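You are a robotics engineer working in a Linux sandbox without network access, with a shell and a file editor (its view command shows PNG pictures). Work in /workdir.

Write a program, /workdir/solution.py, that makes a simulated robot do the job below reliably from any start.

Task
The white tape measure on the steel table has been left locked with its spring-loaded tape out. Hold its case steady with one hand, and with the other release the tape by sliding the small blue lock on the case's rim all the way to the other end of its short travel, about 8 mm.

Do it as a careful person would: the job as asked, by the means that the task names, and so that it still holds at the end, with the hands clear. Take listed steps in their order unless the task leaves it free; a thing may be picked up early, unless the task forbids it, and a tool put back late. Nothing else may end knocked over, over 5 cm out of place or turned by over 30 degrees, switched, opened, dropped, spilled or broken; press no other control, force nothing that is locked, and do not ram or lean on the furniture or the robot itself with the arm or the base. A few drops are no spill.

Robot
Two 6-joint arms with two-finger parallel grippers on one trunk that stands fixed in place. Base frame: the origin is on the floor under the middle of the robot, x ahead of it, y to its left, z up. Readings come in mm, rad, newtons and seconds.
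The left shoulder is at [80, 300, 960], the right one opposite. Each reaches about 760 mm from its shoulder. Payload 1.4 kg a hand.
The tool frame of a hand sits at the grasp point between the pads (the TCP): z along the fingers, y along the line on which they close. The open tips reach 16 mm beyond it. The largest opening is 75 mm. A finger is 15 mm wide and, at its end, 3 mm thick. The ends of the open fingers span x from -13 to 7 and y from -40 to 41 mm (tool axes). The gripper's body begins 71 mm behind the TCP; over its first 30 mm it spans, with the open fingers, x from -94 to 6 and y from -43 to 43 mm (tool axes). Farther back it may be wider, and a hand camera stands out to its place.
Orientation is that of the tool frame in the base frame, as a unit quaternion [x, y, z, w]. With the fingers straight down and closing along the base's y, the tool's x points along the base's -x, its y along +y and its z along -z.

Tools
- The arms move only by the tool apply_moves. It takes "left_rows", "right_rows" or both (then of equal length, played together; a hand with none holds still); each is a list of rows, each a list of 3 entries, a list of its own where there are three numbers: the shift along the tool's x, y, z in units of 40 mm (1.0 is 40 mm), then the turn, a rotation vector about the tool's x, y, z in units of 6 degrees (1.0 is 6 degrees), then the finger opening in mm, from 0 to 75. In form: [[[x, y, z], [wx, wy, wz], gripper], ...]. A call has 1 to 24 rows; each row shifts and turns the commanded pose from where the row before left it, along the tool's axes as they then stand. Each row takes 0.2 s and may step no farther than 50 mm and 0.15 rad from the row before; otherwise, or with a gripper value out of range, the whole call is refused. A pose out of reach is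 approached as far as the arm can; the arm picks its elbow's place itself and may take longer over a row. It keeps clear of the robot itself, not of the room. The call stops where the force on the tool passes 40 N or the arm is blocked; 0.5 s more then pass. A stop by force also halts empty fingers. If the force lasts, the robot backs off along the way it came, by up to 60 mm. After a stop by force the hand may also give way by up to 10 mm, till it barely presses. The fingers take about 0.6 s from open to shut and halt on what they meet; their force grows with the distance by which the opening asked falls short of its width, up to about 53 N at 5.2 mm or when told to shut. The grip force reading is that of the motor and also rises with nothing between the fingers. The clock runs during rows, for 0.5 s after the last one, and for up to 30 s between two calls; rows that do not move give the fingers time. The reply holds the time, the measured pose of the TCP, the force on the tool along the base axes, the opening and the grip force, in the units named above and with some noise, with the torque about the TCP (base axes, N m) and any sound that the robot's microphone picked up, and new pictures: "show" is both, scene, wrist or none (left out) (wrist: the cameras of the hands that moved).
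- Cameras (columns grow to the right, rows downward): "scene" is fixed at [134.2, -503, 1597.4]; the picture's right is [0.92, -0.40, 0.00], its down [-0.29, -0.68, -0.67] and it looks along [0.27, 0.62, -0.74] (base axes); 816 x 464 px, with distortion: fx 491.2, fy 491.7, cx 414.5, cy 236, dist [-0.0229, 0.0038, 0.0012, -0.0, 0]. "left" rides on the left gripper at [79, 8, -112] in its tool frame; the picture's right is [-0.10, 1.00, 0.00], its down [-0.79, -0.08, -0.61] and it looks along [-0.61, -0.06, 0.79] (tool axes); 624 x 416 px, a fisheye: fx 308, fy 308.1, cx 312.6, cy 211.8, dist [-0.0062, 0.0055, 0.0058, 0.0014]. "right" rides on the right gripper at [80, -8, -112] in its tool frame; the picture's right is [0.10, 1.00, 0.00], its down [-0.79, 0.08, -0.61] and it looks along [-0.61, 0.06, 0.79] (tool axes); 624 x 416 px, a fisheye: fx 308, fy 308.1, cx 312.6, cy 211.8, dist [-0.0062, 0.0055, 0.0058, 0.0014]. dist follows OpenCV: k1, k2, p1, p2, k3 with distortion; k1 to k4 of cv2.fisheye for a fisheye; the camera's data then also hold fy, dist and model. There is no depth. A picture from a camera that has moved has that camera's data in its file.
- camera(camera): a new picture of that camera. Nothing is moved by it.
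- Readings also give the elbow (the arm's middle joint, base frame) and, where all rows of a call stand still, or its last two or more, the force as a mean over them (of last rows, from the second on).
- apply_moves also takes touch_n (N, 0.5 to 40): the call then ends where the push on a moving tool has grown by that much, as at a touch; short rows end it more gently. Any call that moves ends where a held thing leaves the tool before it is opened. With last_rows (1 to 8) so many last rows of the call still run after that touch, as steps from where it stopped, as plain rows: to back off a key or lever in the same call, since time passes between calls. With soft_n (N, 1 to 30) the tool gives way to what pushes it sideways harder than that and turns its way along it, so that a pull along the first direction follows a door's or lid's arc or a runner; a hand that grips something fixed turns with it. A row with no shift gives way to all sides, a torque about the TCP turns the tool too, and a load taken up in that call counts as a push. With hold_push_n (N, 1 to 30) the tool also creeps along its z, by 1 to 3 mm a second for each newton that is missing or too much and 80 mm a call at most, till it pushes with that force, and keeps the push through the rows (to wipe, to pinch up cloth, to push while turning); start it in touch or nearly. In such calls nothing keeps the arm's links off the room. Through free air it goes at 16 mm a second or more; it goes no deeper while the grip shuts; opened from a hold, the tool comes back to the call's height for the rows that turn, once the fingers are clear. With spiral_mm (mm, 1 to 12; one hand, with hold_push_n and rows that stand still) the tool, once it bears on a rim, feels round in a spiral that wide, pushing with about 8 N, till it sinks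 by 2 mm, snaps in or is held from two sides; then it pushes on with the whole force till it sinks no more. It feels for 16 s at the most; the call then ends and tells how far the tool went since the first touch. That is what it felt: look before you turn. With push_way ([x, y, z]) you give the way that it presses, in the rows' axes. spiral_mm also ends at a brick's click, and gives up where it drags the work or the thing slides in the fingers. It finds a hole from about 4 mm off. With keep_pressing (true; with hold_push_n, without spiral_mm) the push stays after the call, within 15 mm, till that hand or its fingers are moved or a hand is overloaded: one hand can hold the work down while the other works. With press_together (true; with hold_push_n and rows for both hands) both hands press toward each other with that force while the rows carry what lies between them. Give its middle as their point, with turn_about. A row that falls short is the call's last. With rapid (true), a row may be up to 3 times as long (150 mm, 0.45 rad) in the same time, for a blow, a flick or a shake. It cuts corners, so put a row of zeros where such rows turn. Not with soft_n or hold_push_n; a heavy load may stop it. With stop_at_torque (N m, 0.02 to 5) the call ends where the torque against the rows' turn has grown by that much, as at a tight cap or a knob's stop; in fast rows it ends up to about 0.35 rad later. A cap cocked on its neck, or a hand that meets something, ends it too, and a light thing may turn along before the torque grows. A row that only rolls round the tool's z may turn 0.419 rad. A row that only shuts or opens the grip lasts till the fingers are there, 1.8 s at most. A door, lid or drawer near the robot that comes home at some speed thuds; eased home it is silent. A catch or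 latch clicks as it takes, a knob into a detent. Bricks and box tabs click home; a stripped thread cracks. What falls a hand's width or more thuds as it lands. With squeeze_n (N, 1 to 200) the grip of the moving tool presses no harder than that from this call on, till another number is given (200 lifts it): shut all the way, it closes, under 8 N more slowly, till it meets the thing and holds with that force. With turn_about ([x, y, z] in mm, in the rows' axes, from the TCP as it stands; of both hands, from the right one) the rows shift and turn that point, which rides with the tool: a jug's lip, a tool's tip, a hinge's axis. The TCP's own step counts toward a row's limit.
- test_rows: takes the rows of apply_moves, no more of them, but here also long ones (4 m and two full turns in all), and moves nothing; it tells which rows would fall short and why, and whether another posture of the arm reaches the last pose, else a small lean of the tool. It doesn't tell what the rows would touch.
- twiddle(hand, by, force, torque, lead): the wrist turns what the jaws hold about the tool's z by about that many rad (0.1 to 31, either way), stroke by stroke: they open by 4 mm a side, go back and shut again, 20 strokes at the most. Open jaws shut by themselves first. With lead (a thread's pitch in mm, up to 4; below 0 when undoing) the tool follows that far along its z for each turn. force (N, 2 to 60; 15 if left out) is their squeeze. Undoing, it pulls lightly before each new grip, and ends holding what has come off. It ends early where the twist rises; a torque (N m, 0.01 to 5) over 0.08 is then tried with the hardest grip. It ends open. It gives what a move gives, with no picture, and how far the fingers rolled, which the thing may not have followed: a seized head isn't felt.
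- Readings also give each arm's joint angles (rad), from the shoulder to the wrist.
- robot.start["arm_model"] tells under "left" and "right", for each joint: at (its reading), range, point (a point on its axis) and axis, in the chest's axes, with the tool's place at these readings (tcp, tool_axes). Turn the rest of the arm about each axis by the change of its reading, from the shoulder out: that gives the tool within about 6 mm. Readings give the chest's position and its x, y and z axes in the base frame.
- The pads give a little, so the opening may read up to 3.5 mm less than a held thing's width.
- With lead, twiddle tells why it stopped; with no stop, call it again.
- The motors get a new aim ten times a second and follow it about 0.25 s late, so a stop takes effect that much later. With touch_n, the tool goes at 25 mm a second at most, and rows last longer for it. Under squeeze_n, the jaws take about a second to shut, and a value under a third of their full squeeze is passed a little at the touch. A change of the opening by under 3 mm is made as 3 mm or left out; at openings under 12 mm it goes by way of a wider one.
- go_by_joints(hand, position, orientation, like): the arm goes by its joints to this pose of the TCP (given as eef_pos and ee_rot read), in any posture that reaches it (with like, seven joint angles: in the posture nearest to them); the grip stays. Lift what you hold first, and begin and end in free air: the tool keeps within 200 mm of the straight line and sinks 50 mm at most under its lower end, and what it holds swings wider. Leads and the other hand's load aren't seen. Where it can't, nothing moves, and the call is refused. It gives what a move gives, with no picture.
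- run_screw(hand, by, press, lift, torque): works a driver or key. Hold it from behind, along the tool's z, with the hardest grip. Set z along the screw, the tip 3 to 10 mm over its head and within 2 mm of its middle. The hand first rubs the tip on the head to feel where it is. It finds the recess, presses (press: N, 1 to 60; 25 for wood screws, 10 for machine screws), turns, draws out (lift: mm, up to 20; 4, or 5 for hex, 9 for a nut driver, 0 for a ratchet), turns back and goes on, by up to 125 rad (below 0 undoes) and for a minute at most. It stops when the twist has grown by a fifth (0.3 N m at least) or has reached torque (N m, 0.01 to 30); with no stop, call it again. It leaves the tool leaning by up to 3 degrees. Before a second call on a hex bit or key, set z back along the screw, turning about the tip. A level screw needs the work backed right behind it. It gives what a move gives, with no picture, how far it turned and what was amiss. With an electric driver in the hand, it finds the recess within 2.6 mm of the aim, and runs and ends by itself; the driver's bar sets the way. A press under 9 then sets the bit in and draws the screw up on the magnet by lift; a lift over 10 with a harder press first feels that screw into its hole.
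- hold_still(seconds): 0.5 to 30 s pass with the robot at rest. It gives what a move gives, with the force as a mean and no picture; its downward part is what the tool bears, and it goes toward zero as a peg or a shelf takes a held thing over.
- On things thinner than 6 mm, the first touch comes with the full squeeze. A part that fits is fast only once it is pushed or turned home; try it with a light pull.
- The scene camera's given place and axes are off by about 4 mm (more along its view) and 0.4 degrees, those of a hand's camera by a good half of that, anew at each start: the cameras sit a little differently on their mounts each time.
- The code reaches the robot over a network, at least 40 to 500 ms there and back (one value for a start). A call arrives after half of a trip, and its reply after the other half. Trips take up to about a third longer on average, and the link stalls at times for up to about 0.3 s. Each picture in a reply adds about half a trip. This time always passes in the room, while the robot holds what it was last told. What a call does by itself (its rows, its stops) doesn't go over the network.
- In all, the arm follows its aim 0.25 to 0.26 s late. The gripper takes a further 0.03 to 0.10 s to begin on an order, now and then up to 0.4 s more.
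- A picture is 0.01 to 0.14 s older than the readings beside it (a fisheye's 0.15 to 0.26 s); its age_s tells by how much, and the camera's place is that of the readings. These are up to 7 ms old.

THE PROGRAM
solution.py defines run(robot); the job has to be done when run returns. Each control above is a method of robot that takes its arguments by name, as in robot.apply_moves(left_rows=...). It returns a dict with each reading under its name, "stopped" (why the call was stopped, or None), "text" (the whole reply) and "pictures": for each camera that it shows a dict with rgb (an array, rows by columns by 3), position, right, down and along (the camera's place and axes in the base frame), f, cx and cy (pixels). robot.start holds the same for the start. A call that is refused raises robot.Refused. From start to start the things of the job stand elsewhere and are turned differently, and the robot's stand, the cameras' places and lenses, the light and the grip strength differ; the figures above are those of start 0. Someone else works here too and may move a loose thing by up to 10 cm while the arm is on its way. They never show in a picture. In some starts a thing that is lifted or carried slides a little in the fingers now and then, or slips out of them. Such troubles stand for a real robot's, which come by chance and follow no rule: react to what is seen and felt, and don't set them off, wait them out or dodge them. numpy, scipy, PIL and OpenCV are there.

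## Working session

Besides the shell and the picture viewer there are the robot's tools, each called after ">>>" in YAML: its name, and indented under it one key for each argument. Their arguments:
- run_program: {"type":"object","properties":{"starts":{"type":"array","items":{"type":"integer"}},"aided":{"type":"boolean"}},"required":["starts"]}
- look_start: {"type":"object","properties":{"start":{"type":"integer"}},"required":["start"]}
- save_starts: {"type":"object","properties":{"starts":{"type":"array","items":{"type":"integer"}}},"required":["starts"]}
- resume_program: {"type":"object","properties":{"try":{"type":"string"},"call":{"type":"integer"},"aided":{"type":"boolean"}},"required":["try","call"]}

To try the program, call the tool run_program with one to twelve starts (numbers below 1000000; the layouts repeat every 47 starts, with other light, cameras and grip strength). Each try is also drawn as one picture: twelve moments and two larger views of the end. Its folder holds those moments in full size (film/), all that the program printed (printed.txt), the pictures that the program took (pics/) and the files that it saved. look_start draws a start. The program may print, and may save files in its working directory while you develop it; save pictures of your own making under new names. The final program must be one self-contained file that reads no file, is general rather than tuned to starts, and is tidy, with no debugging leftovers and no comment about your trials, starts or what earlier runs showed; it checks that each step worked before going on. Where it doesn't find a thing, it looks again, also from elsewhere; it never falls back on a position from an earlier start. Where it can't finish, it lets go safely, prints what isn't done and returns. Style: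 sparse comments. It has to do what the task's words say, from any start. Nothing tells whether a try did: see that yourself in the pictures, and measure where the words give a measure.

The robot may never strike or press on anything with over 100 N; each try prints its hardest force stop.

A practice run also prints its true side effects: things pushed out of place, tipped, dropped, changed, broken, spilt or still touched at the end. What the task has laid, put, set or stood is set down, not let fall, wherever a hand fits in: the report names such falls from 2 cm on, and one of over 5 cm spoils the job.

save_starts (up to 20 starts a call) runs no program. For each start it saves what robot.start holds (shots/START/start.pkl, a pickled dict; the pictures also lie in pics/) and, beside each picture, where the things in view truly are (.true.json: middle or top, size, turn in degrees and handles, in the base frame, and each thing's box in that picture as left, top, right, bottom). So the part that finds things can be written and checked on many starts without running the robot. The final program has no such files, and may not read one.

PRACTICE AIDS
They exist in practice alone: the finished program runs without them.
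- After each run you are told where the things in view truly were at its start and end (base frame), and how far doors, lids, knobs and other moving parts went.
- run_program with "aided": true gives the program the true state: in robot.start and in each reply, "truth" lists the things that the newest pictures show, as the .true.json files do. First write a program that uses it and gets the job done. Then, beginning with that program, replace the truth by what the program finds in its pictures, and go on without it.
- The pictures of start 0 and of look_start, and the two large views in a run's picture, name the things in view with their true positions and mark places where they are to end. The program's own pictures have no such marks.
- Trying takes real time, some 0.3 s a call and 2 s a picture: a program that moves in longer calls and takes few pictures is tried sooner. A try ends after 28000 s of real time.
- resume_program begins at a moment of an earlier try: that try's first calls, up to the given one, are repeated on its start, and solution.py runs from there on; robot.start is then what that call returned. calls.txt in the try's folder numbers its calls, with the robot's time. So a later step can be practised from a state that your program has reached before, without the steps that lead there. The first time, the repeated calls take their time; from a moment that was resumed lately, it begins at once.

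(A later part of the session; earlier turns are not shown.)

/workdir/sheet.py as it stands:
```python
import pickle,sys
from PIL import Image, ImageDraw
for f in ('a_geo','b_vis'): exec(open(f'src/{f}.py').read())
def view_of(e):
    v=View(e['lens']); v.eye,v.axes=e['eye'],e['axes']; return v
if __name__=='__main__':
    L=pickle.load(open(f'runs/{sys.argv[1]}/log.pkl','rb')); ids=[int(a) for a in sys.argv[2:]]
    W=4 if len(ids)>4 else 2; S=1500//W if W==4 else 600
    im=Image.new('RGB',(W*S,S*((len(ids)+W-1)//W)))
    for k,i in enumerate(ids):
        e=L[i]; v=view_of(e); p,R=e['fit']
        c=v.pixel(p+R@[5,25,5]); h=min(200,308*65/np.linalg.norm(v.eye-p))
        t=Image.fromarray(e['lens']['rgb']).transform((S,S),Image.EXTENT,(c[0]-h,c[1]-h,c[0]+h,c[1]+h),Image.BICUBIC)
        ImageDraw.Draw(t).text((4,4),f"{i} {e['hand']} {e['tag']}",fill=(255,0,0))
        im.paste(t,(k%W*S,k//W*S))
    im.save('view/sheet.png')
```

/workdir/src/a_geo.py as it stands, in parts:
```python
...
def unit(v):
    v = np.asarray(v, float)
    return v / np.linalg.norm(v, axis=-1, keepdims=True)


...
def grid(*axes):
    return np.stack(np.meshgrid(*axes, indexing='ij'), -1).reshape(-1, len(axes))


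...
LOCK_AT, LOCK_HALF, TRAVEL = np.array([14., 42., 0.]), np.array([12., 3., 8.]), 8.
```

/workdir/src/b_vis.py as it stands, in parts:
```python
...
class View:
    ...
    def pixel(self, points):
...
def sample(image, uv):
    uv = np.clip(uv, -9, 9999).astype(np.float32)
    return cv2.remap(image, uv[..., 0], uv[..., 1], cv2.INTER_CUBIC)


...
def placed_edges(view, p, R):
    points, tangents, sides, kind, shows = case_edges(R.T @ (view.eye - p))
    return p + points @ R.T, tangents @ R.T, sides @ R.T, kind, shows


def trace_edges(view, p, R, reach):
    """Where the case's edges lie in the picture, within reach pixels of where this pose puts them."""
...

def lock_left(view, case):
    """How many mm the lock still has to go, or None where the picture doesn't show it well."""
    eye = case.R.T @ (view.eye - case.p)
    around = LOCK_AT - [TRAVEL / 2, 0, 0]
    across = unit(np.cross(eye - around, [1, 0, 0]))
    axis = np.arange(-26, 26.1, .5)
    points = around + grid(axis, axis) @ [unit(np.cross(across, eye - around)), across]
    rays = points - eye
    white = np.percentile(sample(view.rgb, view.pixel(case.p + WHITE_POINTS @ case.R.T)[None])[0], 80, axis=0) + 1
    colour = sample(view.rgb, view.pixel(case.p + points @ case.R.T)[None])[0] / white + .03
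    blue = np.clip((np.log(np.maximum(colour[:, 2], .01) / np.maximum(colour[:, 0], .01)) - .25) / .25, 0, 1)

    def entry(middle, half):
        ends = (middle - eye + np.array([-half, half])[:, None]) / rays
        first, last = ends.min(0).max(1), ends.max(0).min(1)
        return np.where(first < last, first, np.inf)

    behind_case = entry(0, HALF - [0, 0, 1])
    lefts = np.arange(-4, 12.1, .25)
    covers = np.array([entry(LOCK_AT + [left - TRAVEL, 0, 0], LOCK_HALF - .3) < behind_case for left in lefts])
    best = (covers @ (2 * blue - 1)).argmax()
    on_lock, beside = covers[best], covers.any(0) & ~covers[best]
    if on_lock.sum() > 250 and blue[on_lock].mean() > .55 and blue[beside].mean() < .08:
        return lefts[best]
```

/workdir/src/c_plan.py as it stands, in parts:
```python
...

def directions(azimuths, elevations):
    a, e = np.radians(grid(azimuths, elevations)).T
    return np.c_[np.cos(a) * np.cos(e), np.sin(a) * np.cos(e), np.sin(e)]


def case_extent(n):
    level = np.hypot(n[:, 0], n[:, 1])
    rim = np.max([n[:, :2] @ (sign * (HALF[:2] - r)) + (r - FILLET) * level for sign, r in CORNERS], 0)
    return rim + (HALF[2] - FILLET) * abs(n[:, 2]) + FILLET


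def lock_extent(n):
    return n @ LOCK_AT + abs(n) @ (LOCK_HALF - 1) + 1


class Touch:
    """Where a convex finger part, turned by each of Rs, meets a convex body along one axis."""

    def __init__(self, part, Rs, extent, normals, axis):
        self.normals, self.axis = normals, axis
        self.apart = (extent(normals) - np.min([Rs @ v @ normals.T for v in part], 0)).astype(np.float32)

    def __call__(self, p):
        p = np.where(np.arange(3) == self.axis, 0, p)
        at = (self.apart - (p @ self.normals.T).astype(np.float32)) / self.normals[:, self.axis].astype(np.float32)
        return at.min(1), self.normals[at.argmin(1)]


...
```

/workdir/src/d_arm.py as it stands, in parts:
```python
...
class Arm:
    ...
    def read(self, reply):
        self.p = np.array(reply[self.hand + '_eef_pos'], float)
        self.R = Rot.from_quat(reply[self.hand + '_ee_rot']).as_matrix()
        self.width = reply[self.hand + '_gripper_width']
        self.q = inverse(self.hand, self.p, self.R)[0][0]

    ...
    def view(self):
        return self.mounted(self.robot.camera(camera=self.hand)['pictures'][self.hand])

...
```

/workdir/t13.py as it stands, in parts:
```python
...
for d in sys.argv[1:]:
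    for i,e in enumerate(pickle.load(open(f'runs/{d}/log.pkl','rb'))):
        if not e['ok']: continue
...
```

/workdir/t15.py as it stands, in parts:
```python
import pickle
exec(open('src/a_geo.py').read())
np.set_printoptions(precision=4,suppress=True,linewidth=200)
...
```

View /workdir/view/sheet.png

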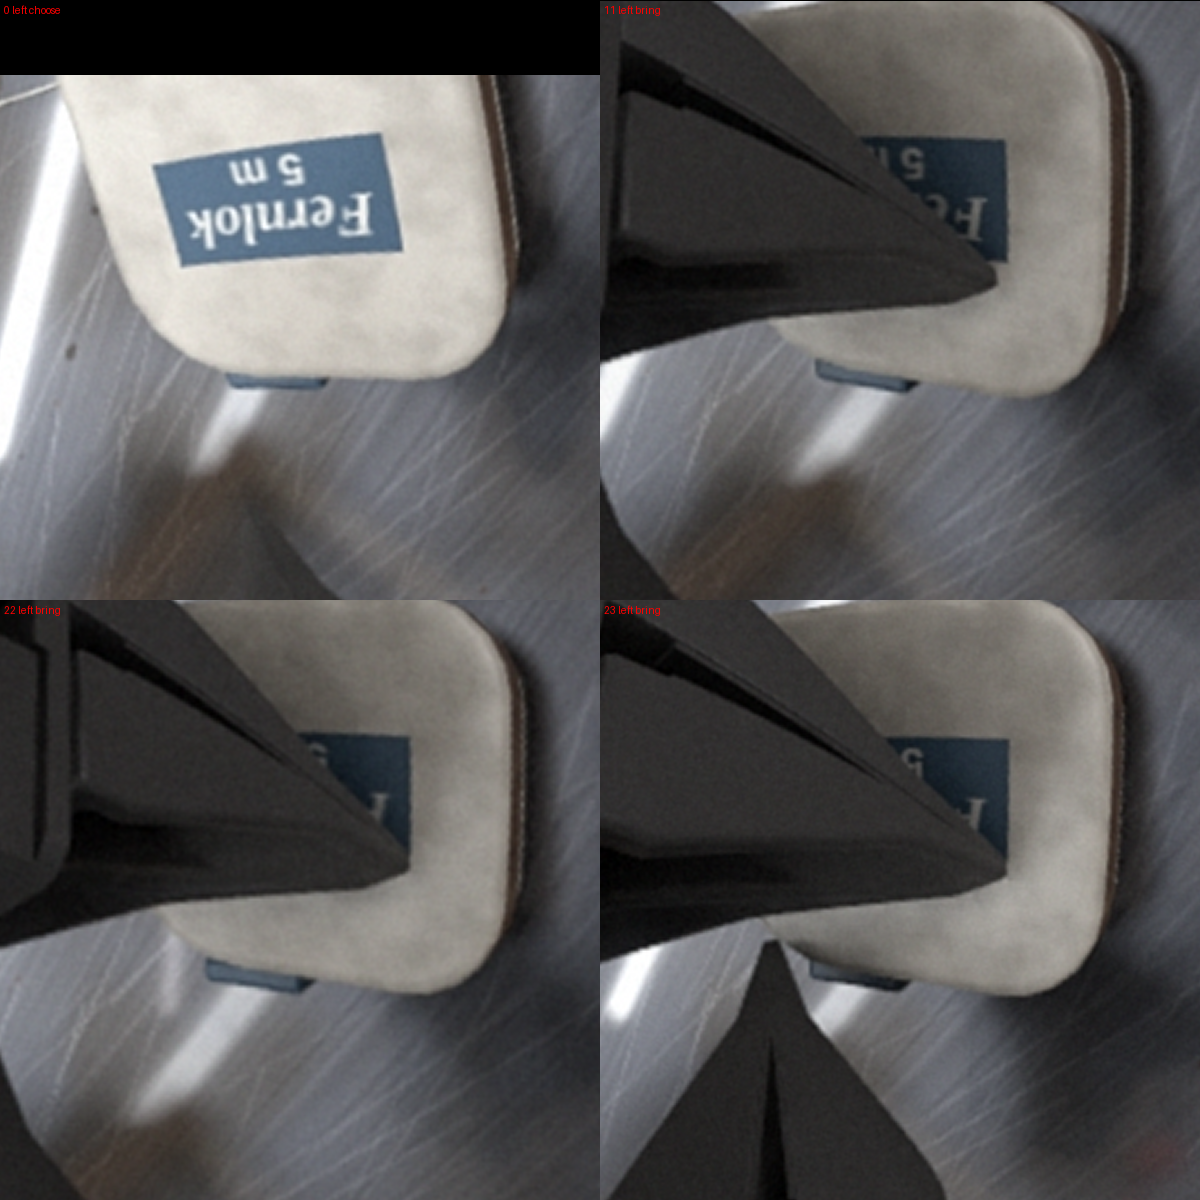

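View /workdir/runs/015_start28/film.png

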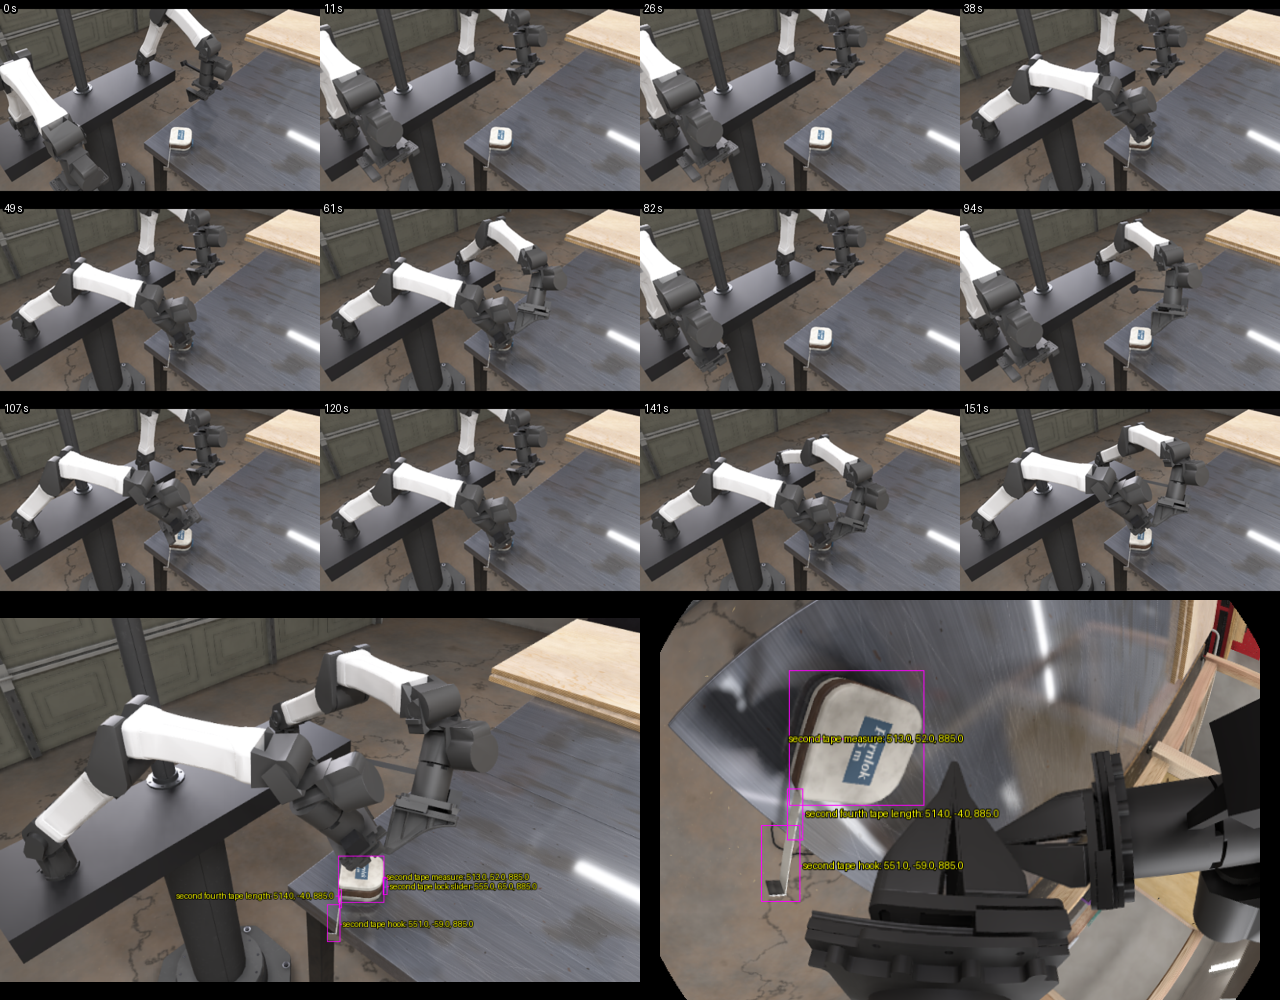

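```bash
cd /workdir && cat > t16.py <<'EOF'
from sheet import *
src=open('src/b_vis.py').read()
src=src[src.index('def lock_left'):].replace("    if on_lock.sum() > 250","    return lefts[best], on_lock.sum(), blue[on_lock].mean(), blue[beside].mean(), np.median(np.log(colour[on_lock,2]/colour[on_lock,0])), np.median(colour[on_lock]), np.median(np.log(colour[beside,2]/colour[beside,0])), np.median(colour[beside])\n    if on_lock.sum() > 250")
exec(src)
import warnings; warnings.simplefilter('ignore')
np.set_printoptions(precision=2,suppress=True,linewidth=200)
for d in sys.argv[1:]:
    for i,e in enumerate(pickle.load(open(f'runs/{d}/log.pkl','rb'))):
        c=SimpleNamespace(p=e['fit'][0],R=e['fit'][1])
        tr=[x['now'] for x in e['truth'] or [] if 'lock' in x['name']]
        r=np.array(lock_left(view_of(e),c))
        if r[1]>0: print(d,i,e['hand'],e['tag'],tr,r,(c.R.T@(e['eye']-c.p)).round())
EOF
python3 t16.py 015_start28 015_start2 015_start5 | awk 'NR<14 || NR%3==0'
```

```text
015_start28 0 left choose [8.0] [  8.   135.     0.2    0.     0.3    0.48   0.12   0.58] [-59. -28. 162.]
015_start28 11 left bring [8.0] [  9.   177.     0.13   0.     0.27   0.67   0.12   0.88] [-62. -20. 161.]
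015_start28 12 left choose [8.0] [  3.   129.     0.14   0.04   0.28   0.47   0.13   0.61] [-58. -27. 160.]
015_start28 21 left bring [8.0] [  6.75 213.     0.16   0.     0.28   0.66   0.13   0.85] [-63. -16. 163.]
015_start28 22 left bring [8.0] [ 10.25 253.     0.29   0.     0.32   0.63   0.15   0.81] [-64. -13. 174.]
015_start28 23 left bring [8.0] [ 10.25 151.     0.12   0.     0.25   0.37   0.14   0.9 ] [-56. -14. 138.]
015_start2 1 left choose [8.0] [ 11.25 138.     0.     0.     0.2    0.62   0.03   0.63] [-61. -54. 223.]
015_start2 3 left choose [8.0] [  8.5  138.     0.     0.     0.22   0.61   0.03   0.64] [-62. -53. 223.]
```

```bash
cd /workdir && python3 - <<'EOF'
c=open('src/c_plan.py').read()
moved=c[c.index("def directions("):c.index("class Touch:")]
c=c.replace(moved,'')
d1=moved[:moved.index("def case_extent")]; d2=moved[moved.index("def case_extent"):]
open('src/c_plan.py','w').write(c)
a=open('src/a_geo.py').read()
a=a.replace("# Arms\n",d1+"# Arms\n",1).rstrip('\n')+"\n\n\n"+d2.rstrip('\n')+"\n"
open('src/a_geo.py','w').write(a)

s=open('src/b_vis.py').read()
s=s[:s.index("def lock_left")]+'''def lock_left(view, case):
    """How many mm the lock still has to go, or None where the picture doesn't show it well."""
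    eye = case.R.T @ (view.eye - case.p)
    around = LOCK_AT - [TRAVEL / 2, 0, 0]
    across = unit(np.cross(eye - around, [1, 0, 0]))
    points = around + grid(np.arange(-26, 26.1, .5), np.arange(-12, 12.1, .5)) @ [unit(np.cross(across, eye - around)), across]
    colour = sample(view.rgb, view.pixel(case.p + points @ case.R.T)[None])[0].clip(0) + 8
    tint = np.log(colour[:, 2] / colour[:, 0])

    def entry(normals, extents):
        slope = (points - eye) @ normals.T
        t = (extents - normals @ eye) / np.where(slope == 0, 1e-9, slope)
        first, last = np.where(slope < 0, t, 0).max(1), np.where(slope < 0, np.inf, t).min(1)
        return np.where(first < last, first, np.inf)

    normals = directions(np.arange(0, 360, 15), (-90, 0, 30, 60, 90))
    on_case = entry(normals, case_extent(normals))
    normals, lefts = unit(grid(*[(-1, 0, 1)] * 3)[np.arange(27) != 13]), np.arange(-4, 12.1, .25)
    covers = np.array([entry(normals, lock_extent(normals) + (left - TRAVEL) * normals[:, 0] - .2) < on_case for left in lefts])
    always, ever = covers[abs(lefts - TRAVEL / 2) <= TRAVEL / 2].all(0), covers.any(0)
    if always.sum() < 80 or ever.sum() < 1.35 * covers.sum(1).max():
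        return None
    plain, full = np.percentile(tint[~ever], 85), np.median(tint[always])
    blue = np.clip((tint - plain) / max(full - plain, .01), 0, 1)
    best = (covers @ (2 * blue - 1)).argmax()
    DBG[:] = lefts[best], always.sum(), ever.sum() / covers.sum(1).max(), full - plain, blue[covers[best]].mean(), blue[ever & ~covers[best]].mean(), blue[covers[best] & ~always].mean()
    if full - plain > .1 and blue[covers[best] & ~always].mean() > .55 and blue[ever & ~covers[best]].mean() < .15:
        return lefts[best]
DBG = np.zeros(7)
'''
open('src/b_vis.py','w').write(s)
EOF
cat > t16.py <<'EOF'
from sheet import *
import time
np.set_printoptions(precision=2,suppress=True,linewidth=200)
for d in sys.argv[1:]:
    for i,e in enumerate(pickle.load(open(f'runs/{d}/log.pkl','rb'))):
        c=SimpleNamespace(p=e['fit'][0],R=e['fit'][1])
        tr=[x['now'] for x in e['truth'] or [] if 'lock' in x['name']]
        DBG[:]=0; t=time.time()
        r=lock_left(view_of(e),c)
        if DBG[1]>0: print(d,i,e['hand'],e['tag'],tr,r,DBG,(c.R.T@(e['eye']-c.p)).round(),'%.2f'%(time.time()-t))
EOF
python3 t16.py 015_start28 015_start2 015_start5 015_start25 013_start0
```

```text
015_start28 0 left choose [8.0] 8.5 [  8.5  149.     1.52   0.19   0.86   0.11   0.84] [-59. -28. 162.] 0.07
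015_start28 11 left bring [8.0] 8.0 [  8.   157.     1.65   0.17   0.83   0.09   0.74] [-62. -20. 161.] 0.06
015_start28 12 left choose [8.0] 8.0 [  8.   133.     1.55   0.18   0.86   0.12   0.85] [-58. -27. 160.] 0.06
015_start28 21 left bring [8.0] 8.5 [  8.5  189.     1.59   0.16   0.87   0.1    0.87] [-63. -16. 163.] 0.06
015_start28 22 left bring [8.0] 10.0 [ 10.   237.     1.59   0.17   0.85   0.12   0.88] [-64. -13. 174.] 0.06
015_start28 23 left bring [8.0] None [  9.75 143.     1.66   0.12   0.63   0.21   0.53] [-56. -14. 138.] 0.06
015_start2 1 left choose [8.0] 8.25 [  8.25 156.     1.57   0.15   0.86   0.02   0.83] [-61. -54. 223.] 0.06
015_start2 3 left choose [8.0] 8.0 [  8.   156.     1.58   0.16   0.86   0.01   0.84] [-62. -53. 223.] 0.06
015_start25 0 left choose [8.0] 8.0 [  8.   826.     1.61   0.44   0.84   0.01   0.8 ] [-38. 146. 163.] 0.06
015_start25 1 right choose [8.0] 8.25 [  8.25 667.     1.5    0.33   0.86   0.02   0.79] [-120.  100.  189.] 0.06
015_start25 2 right hold [8.0] 7.75 [  7.75 657.     1.48   0.33   0.85   0.03   0.78] [-122.   92.  181.] 0.06
015_start25 3 right hold [8.0] 7.75 [  7.75 669.     1.46   0.34   0.86   0.02   0.75] [-116.   91.  154.] 0.06
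015_start25 4 right hold [8.0] 8.25 [  8.25 686.     1.44   0.37   0.87   0.03   0.75] [-112.   91.  136.] 0.06
015_start25 5 right hold [8.0] 8.0 [  8.   688.     1.43   0.38   0.87   0.03   0.8 ] [-112.   91.  131.] 0.06
015_start25 6 right hold [8.0] 8.5 [  8.5  693.     1.42   0.37   0.89   0.04   0.82] [-113.   90.  125.] 0.06
015_start25 7 right hold [8.0] 8.25 [  8.25 693.     1.42   0.37   0.88   0.04   0.82] [-113.   90.  125.] 0.06
015_start25 8 right hold [8.0] 8.5 [  8.5  693.     1.43   0.37   0.89   0.04   0.82] [-113.   90.  125.] 0.06
015_start25 9 left bring [8.0] 7.75 [  7.75 786.     1.6    0.39   0.83   0.01   0.8 ] [-39. 132. 172.] 0.06
015_start25 10 left bring [8.0] 8.0 [  8.   775.     1.61   0.38   0.83   0.01   0.79] [-37. 131. 174.] 0.06
015_start25 11 left bring [8.0] 7.75 [  7.75 819.     1.61   0.44   0.84   0.01   0.79] [-25. 133. 145.] 0.06
015_start25 12 left bring [8.0] 7.75 [  7.75 850.     1.63   0.45   0.84   0.01   0.81] [-21. 132. 125.] 0.06
015_start25 13 left bring [8.0] 8.25 [  8.25 859.     1.61   0.45   0.85   0.01   0.8 ] [-19. 131. 118.] 0.06
015_start25 14 left bring [8.0] 8.0 [  8.   849.     1.63   0.45   0.84   0.     0.8 ] [-18. 128. 118.] 0.06
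015_start25 15 left bring [8.0] 8.0 [  8.   852.     1.62   0.45   0.84   0.     0.8 ] [-21. 125. 118.] 0.06
015_start25 16 left bring [8.0] 8.0 [  8.   851.     1.61   0.45   0.84   0.     0.81] [-22. 125. 116.] 0.06
015_start25 17 left bring [8.0] 8.0 [  8.   853.     1.61   0.45   0.84   0.     0.8 ] [-22. 126. 115.] 0.06
015_start25 18 left bring [8.0] 7.75 [  7.75 852.     1.62   0.45   0.84   0.01   0.8 ] [-22. 126. 118.] 0.06
015_start25 19 left slide [8.0] 8.0 [  8.   852.     1.62   0.45   0.84   0.     0.8 ] [-22. 126. 117.] 0.06
015_start25 20 left slide [8.0] 8.0 [  8.   851.     1.62   0.45   0.84   0.     0.8 ] [-22. 126. 117.] 0.06
015_start25 21 left slide [7.9] 8.0 [  8.   852.     1.62   0.45   0.83   0.     0.78] [-23. 124. 117.] 0.06
015_start25 22 left slide [6.5] 6.75 [  6.75 852.     1.62   0.46   0.83   0.01   0.74] [-23. 123. 119.] 0.06
015_start25 23 left slide [3.5] 3.75 [  3.75 852.     1.61   0.46   0.82   0.01   0.74] [-25. 123. 118.] 0.06
015_start25 24 left slide [-0.0] 0.25 [  0.25 854.     1.6    0.44   0.84   0.01   0.81] [-28. 124. 117.] 0.06
015_start25 25 left slide [-0.0] 0.0 [  0.   854.     1.6    0.45   0.84   0.01   0.82] [-30. 124. 117.] 0.06
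015_start25 26 left slide [0.0] -0.25 [ -0.25 851.     1.61   0.45   0.83   0.     0.79] [-27. 126. 122.] 0.06
015_start25 27 left slide [0.0] 0.0 [  0.   824.     1.61   0.44   0.83   0.01   0.8 ] [-27. 131. 140.] 0.06
015_start25 28 left check [0.0] 0.0 [  0.   768.     1.61   0.38   0.81   0.01   0.8 ] [-40. 140. 191.] 0.06
013_start0 0 left choose [8.0] 7.75 [  7.75 365.     1.57   0.27   0.84   0.02   0.77] [  9.  13. 233.] 0.06
013_start0 1 left choose [8.0] 8.0 [  8.   413.     1.65   0.28   0.87   0.03   0.9 ] [  3.  21. 241.] 0.06
013_start0 2 left hold [8.0] 8.25 [  8.25 367.     1.57   0.27   0.86   0.02   0.82] [ -6.   9. 205.] 0.06
013_start0 3 left hold [8.0] 8.0 [  8.   335.     1.55   0.28   0.89   0.03   0.89] [ -7.   8. 187.] 0.06
013_start0 4 left hold [8.0] 8.25 [  8.25 334.     1.57   0.28   0.87   0.03   0.86] [ -8.   6. 179.] 0.06
013_start0 5 left hold [8.0] 8.0 [  8.   301.     1.55   0.3    0.89   0.03   0.89] [ -7.   5. 175.] 0.06
013_start0 6 left hold [8.0] 8.0 [  8.   300.     1.54   0.3    0.88   0.02   0.87] [ -6.   5. 175.] 0.06
013_start0 7 left hold [8.0] 8.0 [  8.   300.     1.54   0.3    0.89   0.03   0.88] [ -6.   5. 175.] 0.06
013_start0 8 left hold [8.0] 8.25 [  8.25 301.     1.54   0.3    0.88   0.02   0.85] [ -6.   5. 175.] 0.06
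013_start0 9 right bring [8.0] 6.25 [  6.25 789.     1.46   0.33   0.8    0.14   0.7 ] [-109.  118.  126.] 0.06
013_start0 10 right bring [8.0] 8.0 [  8.   854.     1.55   0.38   0.87   0.01   0.84] [-51. 125. 117.] 0.06
013_start0 11 right slide [8.0] 7.75 [  7.75 908.     1.51   0.4    0.85   0.01   0.77] [-63. 134.  95.] 0.06
013_start0 12 right slide [8.0] 7.5 [  7.5  922.     1.49   0.41   0.85   0.01   0.76] [-66. 131.  81.] 0.06
013_start0 13 right slide [8.0] 7.25 [  7.25 937.     1.48   0.37   0.89   0.01   0.81] [-66. 131.  72.] 0.06
013_start0 14 right slide [8.0] 7.25 [  7.25 928.     1.47   0.38   0.89   0.01   0.8 ] [-66. 128.  71.] 0.06
013_start0 15 right slide [8.0] 7.5 [  7.5  925.     1.47   0.38   0.9    0.01   0.82] [-69. 128.  71.] 0.06
013_start0 16 right slide [8.0] 7.25 [  7.25 922.     1.47   0.38   0.89   0.01   0.8 ] [-69. 127.  71.] 0.06
013_start0 17 right slide [7.9] 7.25 [  7.25 923.     1.47   0.38   0.89   0.01   0.8 ] [-69. 127.  71.] 0.06
013_start0 18 right slide [7.9] 7.25 [  7.25 924.     1.47   0.38   0.89   0.01   0.8 ] [-69. 127.  71.] 0.06
013_start0 19 right slide [7.8] 7.25 [  7.25 923.     1.47   0.38   0.89   0.01   0.8 ] [-69. 128.  71.] 0.06
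013_start0 20 right slide [6.2] 5.75 [  5.75 922.     1.47   0.38   0.9    0.01   0.79] [-70. 128.  71.] 0.06
013_start0 21 right slide [-0.0] -0.25 [ -0.25 920.     1.47   0.39   0.91   0.02   0.89] [-74. 129.  72.] 0.06
013_start0 22 right slide [-0.0] -0.5 [ -0.5  918.     1.47   0.39   0.9    0.01   0.86] [-75. 129.  71.] 0.06
013_start0 23 right slide [-0.0] -0.5 [ -0.5  916.     1.46   0.38   0.9    0.01   0.87] [-75. 128.  71.] 0.06
013_start0 24 right slide [0.0] -0.5 [ -0.5  926.     1.47   0.34   0.92   0.01   0.91] [-77. 132.  67.] 0.06
013_start0 25 right slide [0.0] -0.5 [ -0.5  893.     1.5    0.42   0.84   0.     0.79] [-73. 132.  94.] 0.06
013_start0 26 right let_go [0.0] 0.0 [  0.   844.     1.53   0.4    0.85   0.02   0.83] [-75. 134. 133.] 0.06
013_start0 27 left let_go [0.0] 0.5 [  0.5  383.     1.62   0.25   0.83   0.03   0.77] [  4.  16. 218.] 0.06
```

```bash
cd /workdir && cat > edges.py <<'EOF'
from sheet import *
L=pickle.load(open(f'runs/{sys.argv[1]}/log.pkl','rb')); ids=[int(a) for a in sys.argv[2:]]
S=750; im=Image.new('RGB',(2*S,S*((len(ids)+1)//2)))
for k,i in enumerate(ids):
    e=L[i]; v=view_of(e); p,R=e['fit']
    c=v.pixel(p+R@[0,5,10]); h=min(200,308*62/np.linalg.norm(v.eye-p))
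    t=Image.fromarray(e['lens']['rgb']).transform((S,S),Image.EXTENT,(c[0]-h+.5,c[1]-h+.5,c[0]+h+.5,c[1]+h+.5),Image.BICUBIC)
    d=ImageDraw.Draw(t); f=lambda uv:(uv-c+h)*S/2/h
    uv,n,kind,good=trace_edges(v,p,R,2); pts,_,_,_,shows=placed_edges(v,p,R); m=v.pixel(pts)
    for a,b,g,s,nn in zip(uv,m,good,shows,n):
        if not s: continue
        x,y=f(b); err=(a-b)@nn
        d.ellipse([x-2,y-2,x+2,y+2],fill=(0,255,0) if g and abs(err)<.9 else (255,160,0) if g else (255,0,0))
        if g: d.line([x,y,*f(b+nn*err*5)],fill=(255,255,0))
    lk=v.pixel(p+(LOCK_AT+grid((-1,1),(-1,1),(-1,1))*LOCK_HALF)@R.T)
    for q in lk: x,y=f(q); d.ellipse([x-2,y-2,x+2,y+2],fill=(0,255,255))
    d.text((4,4),f"{i} {e['hand']} {e['tag']}",fill=(255,0,0)); im.paste(t,(k%2*S,k//2*S))
im.save('view/sheet.png')
EOF
python3 edges.py 015_start28 12 21 22 23
```

```text
(no output)
```

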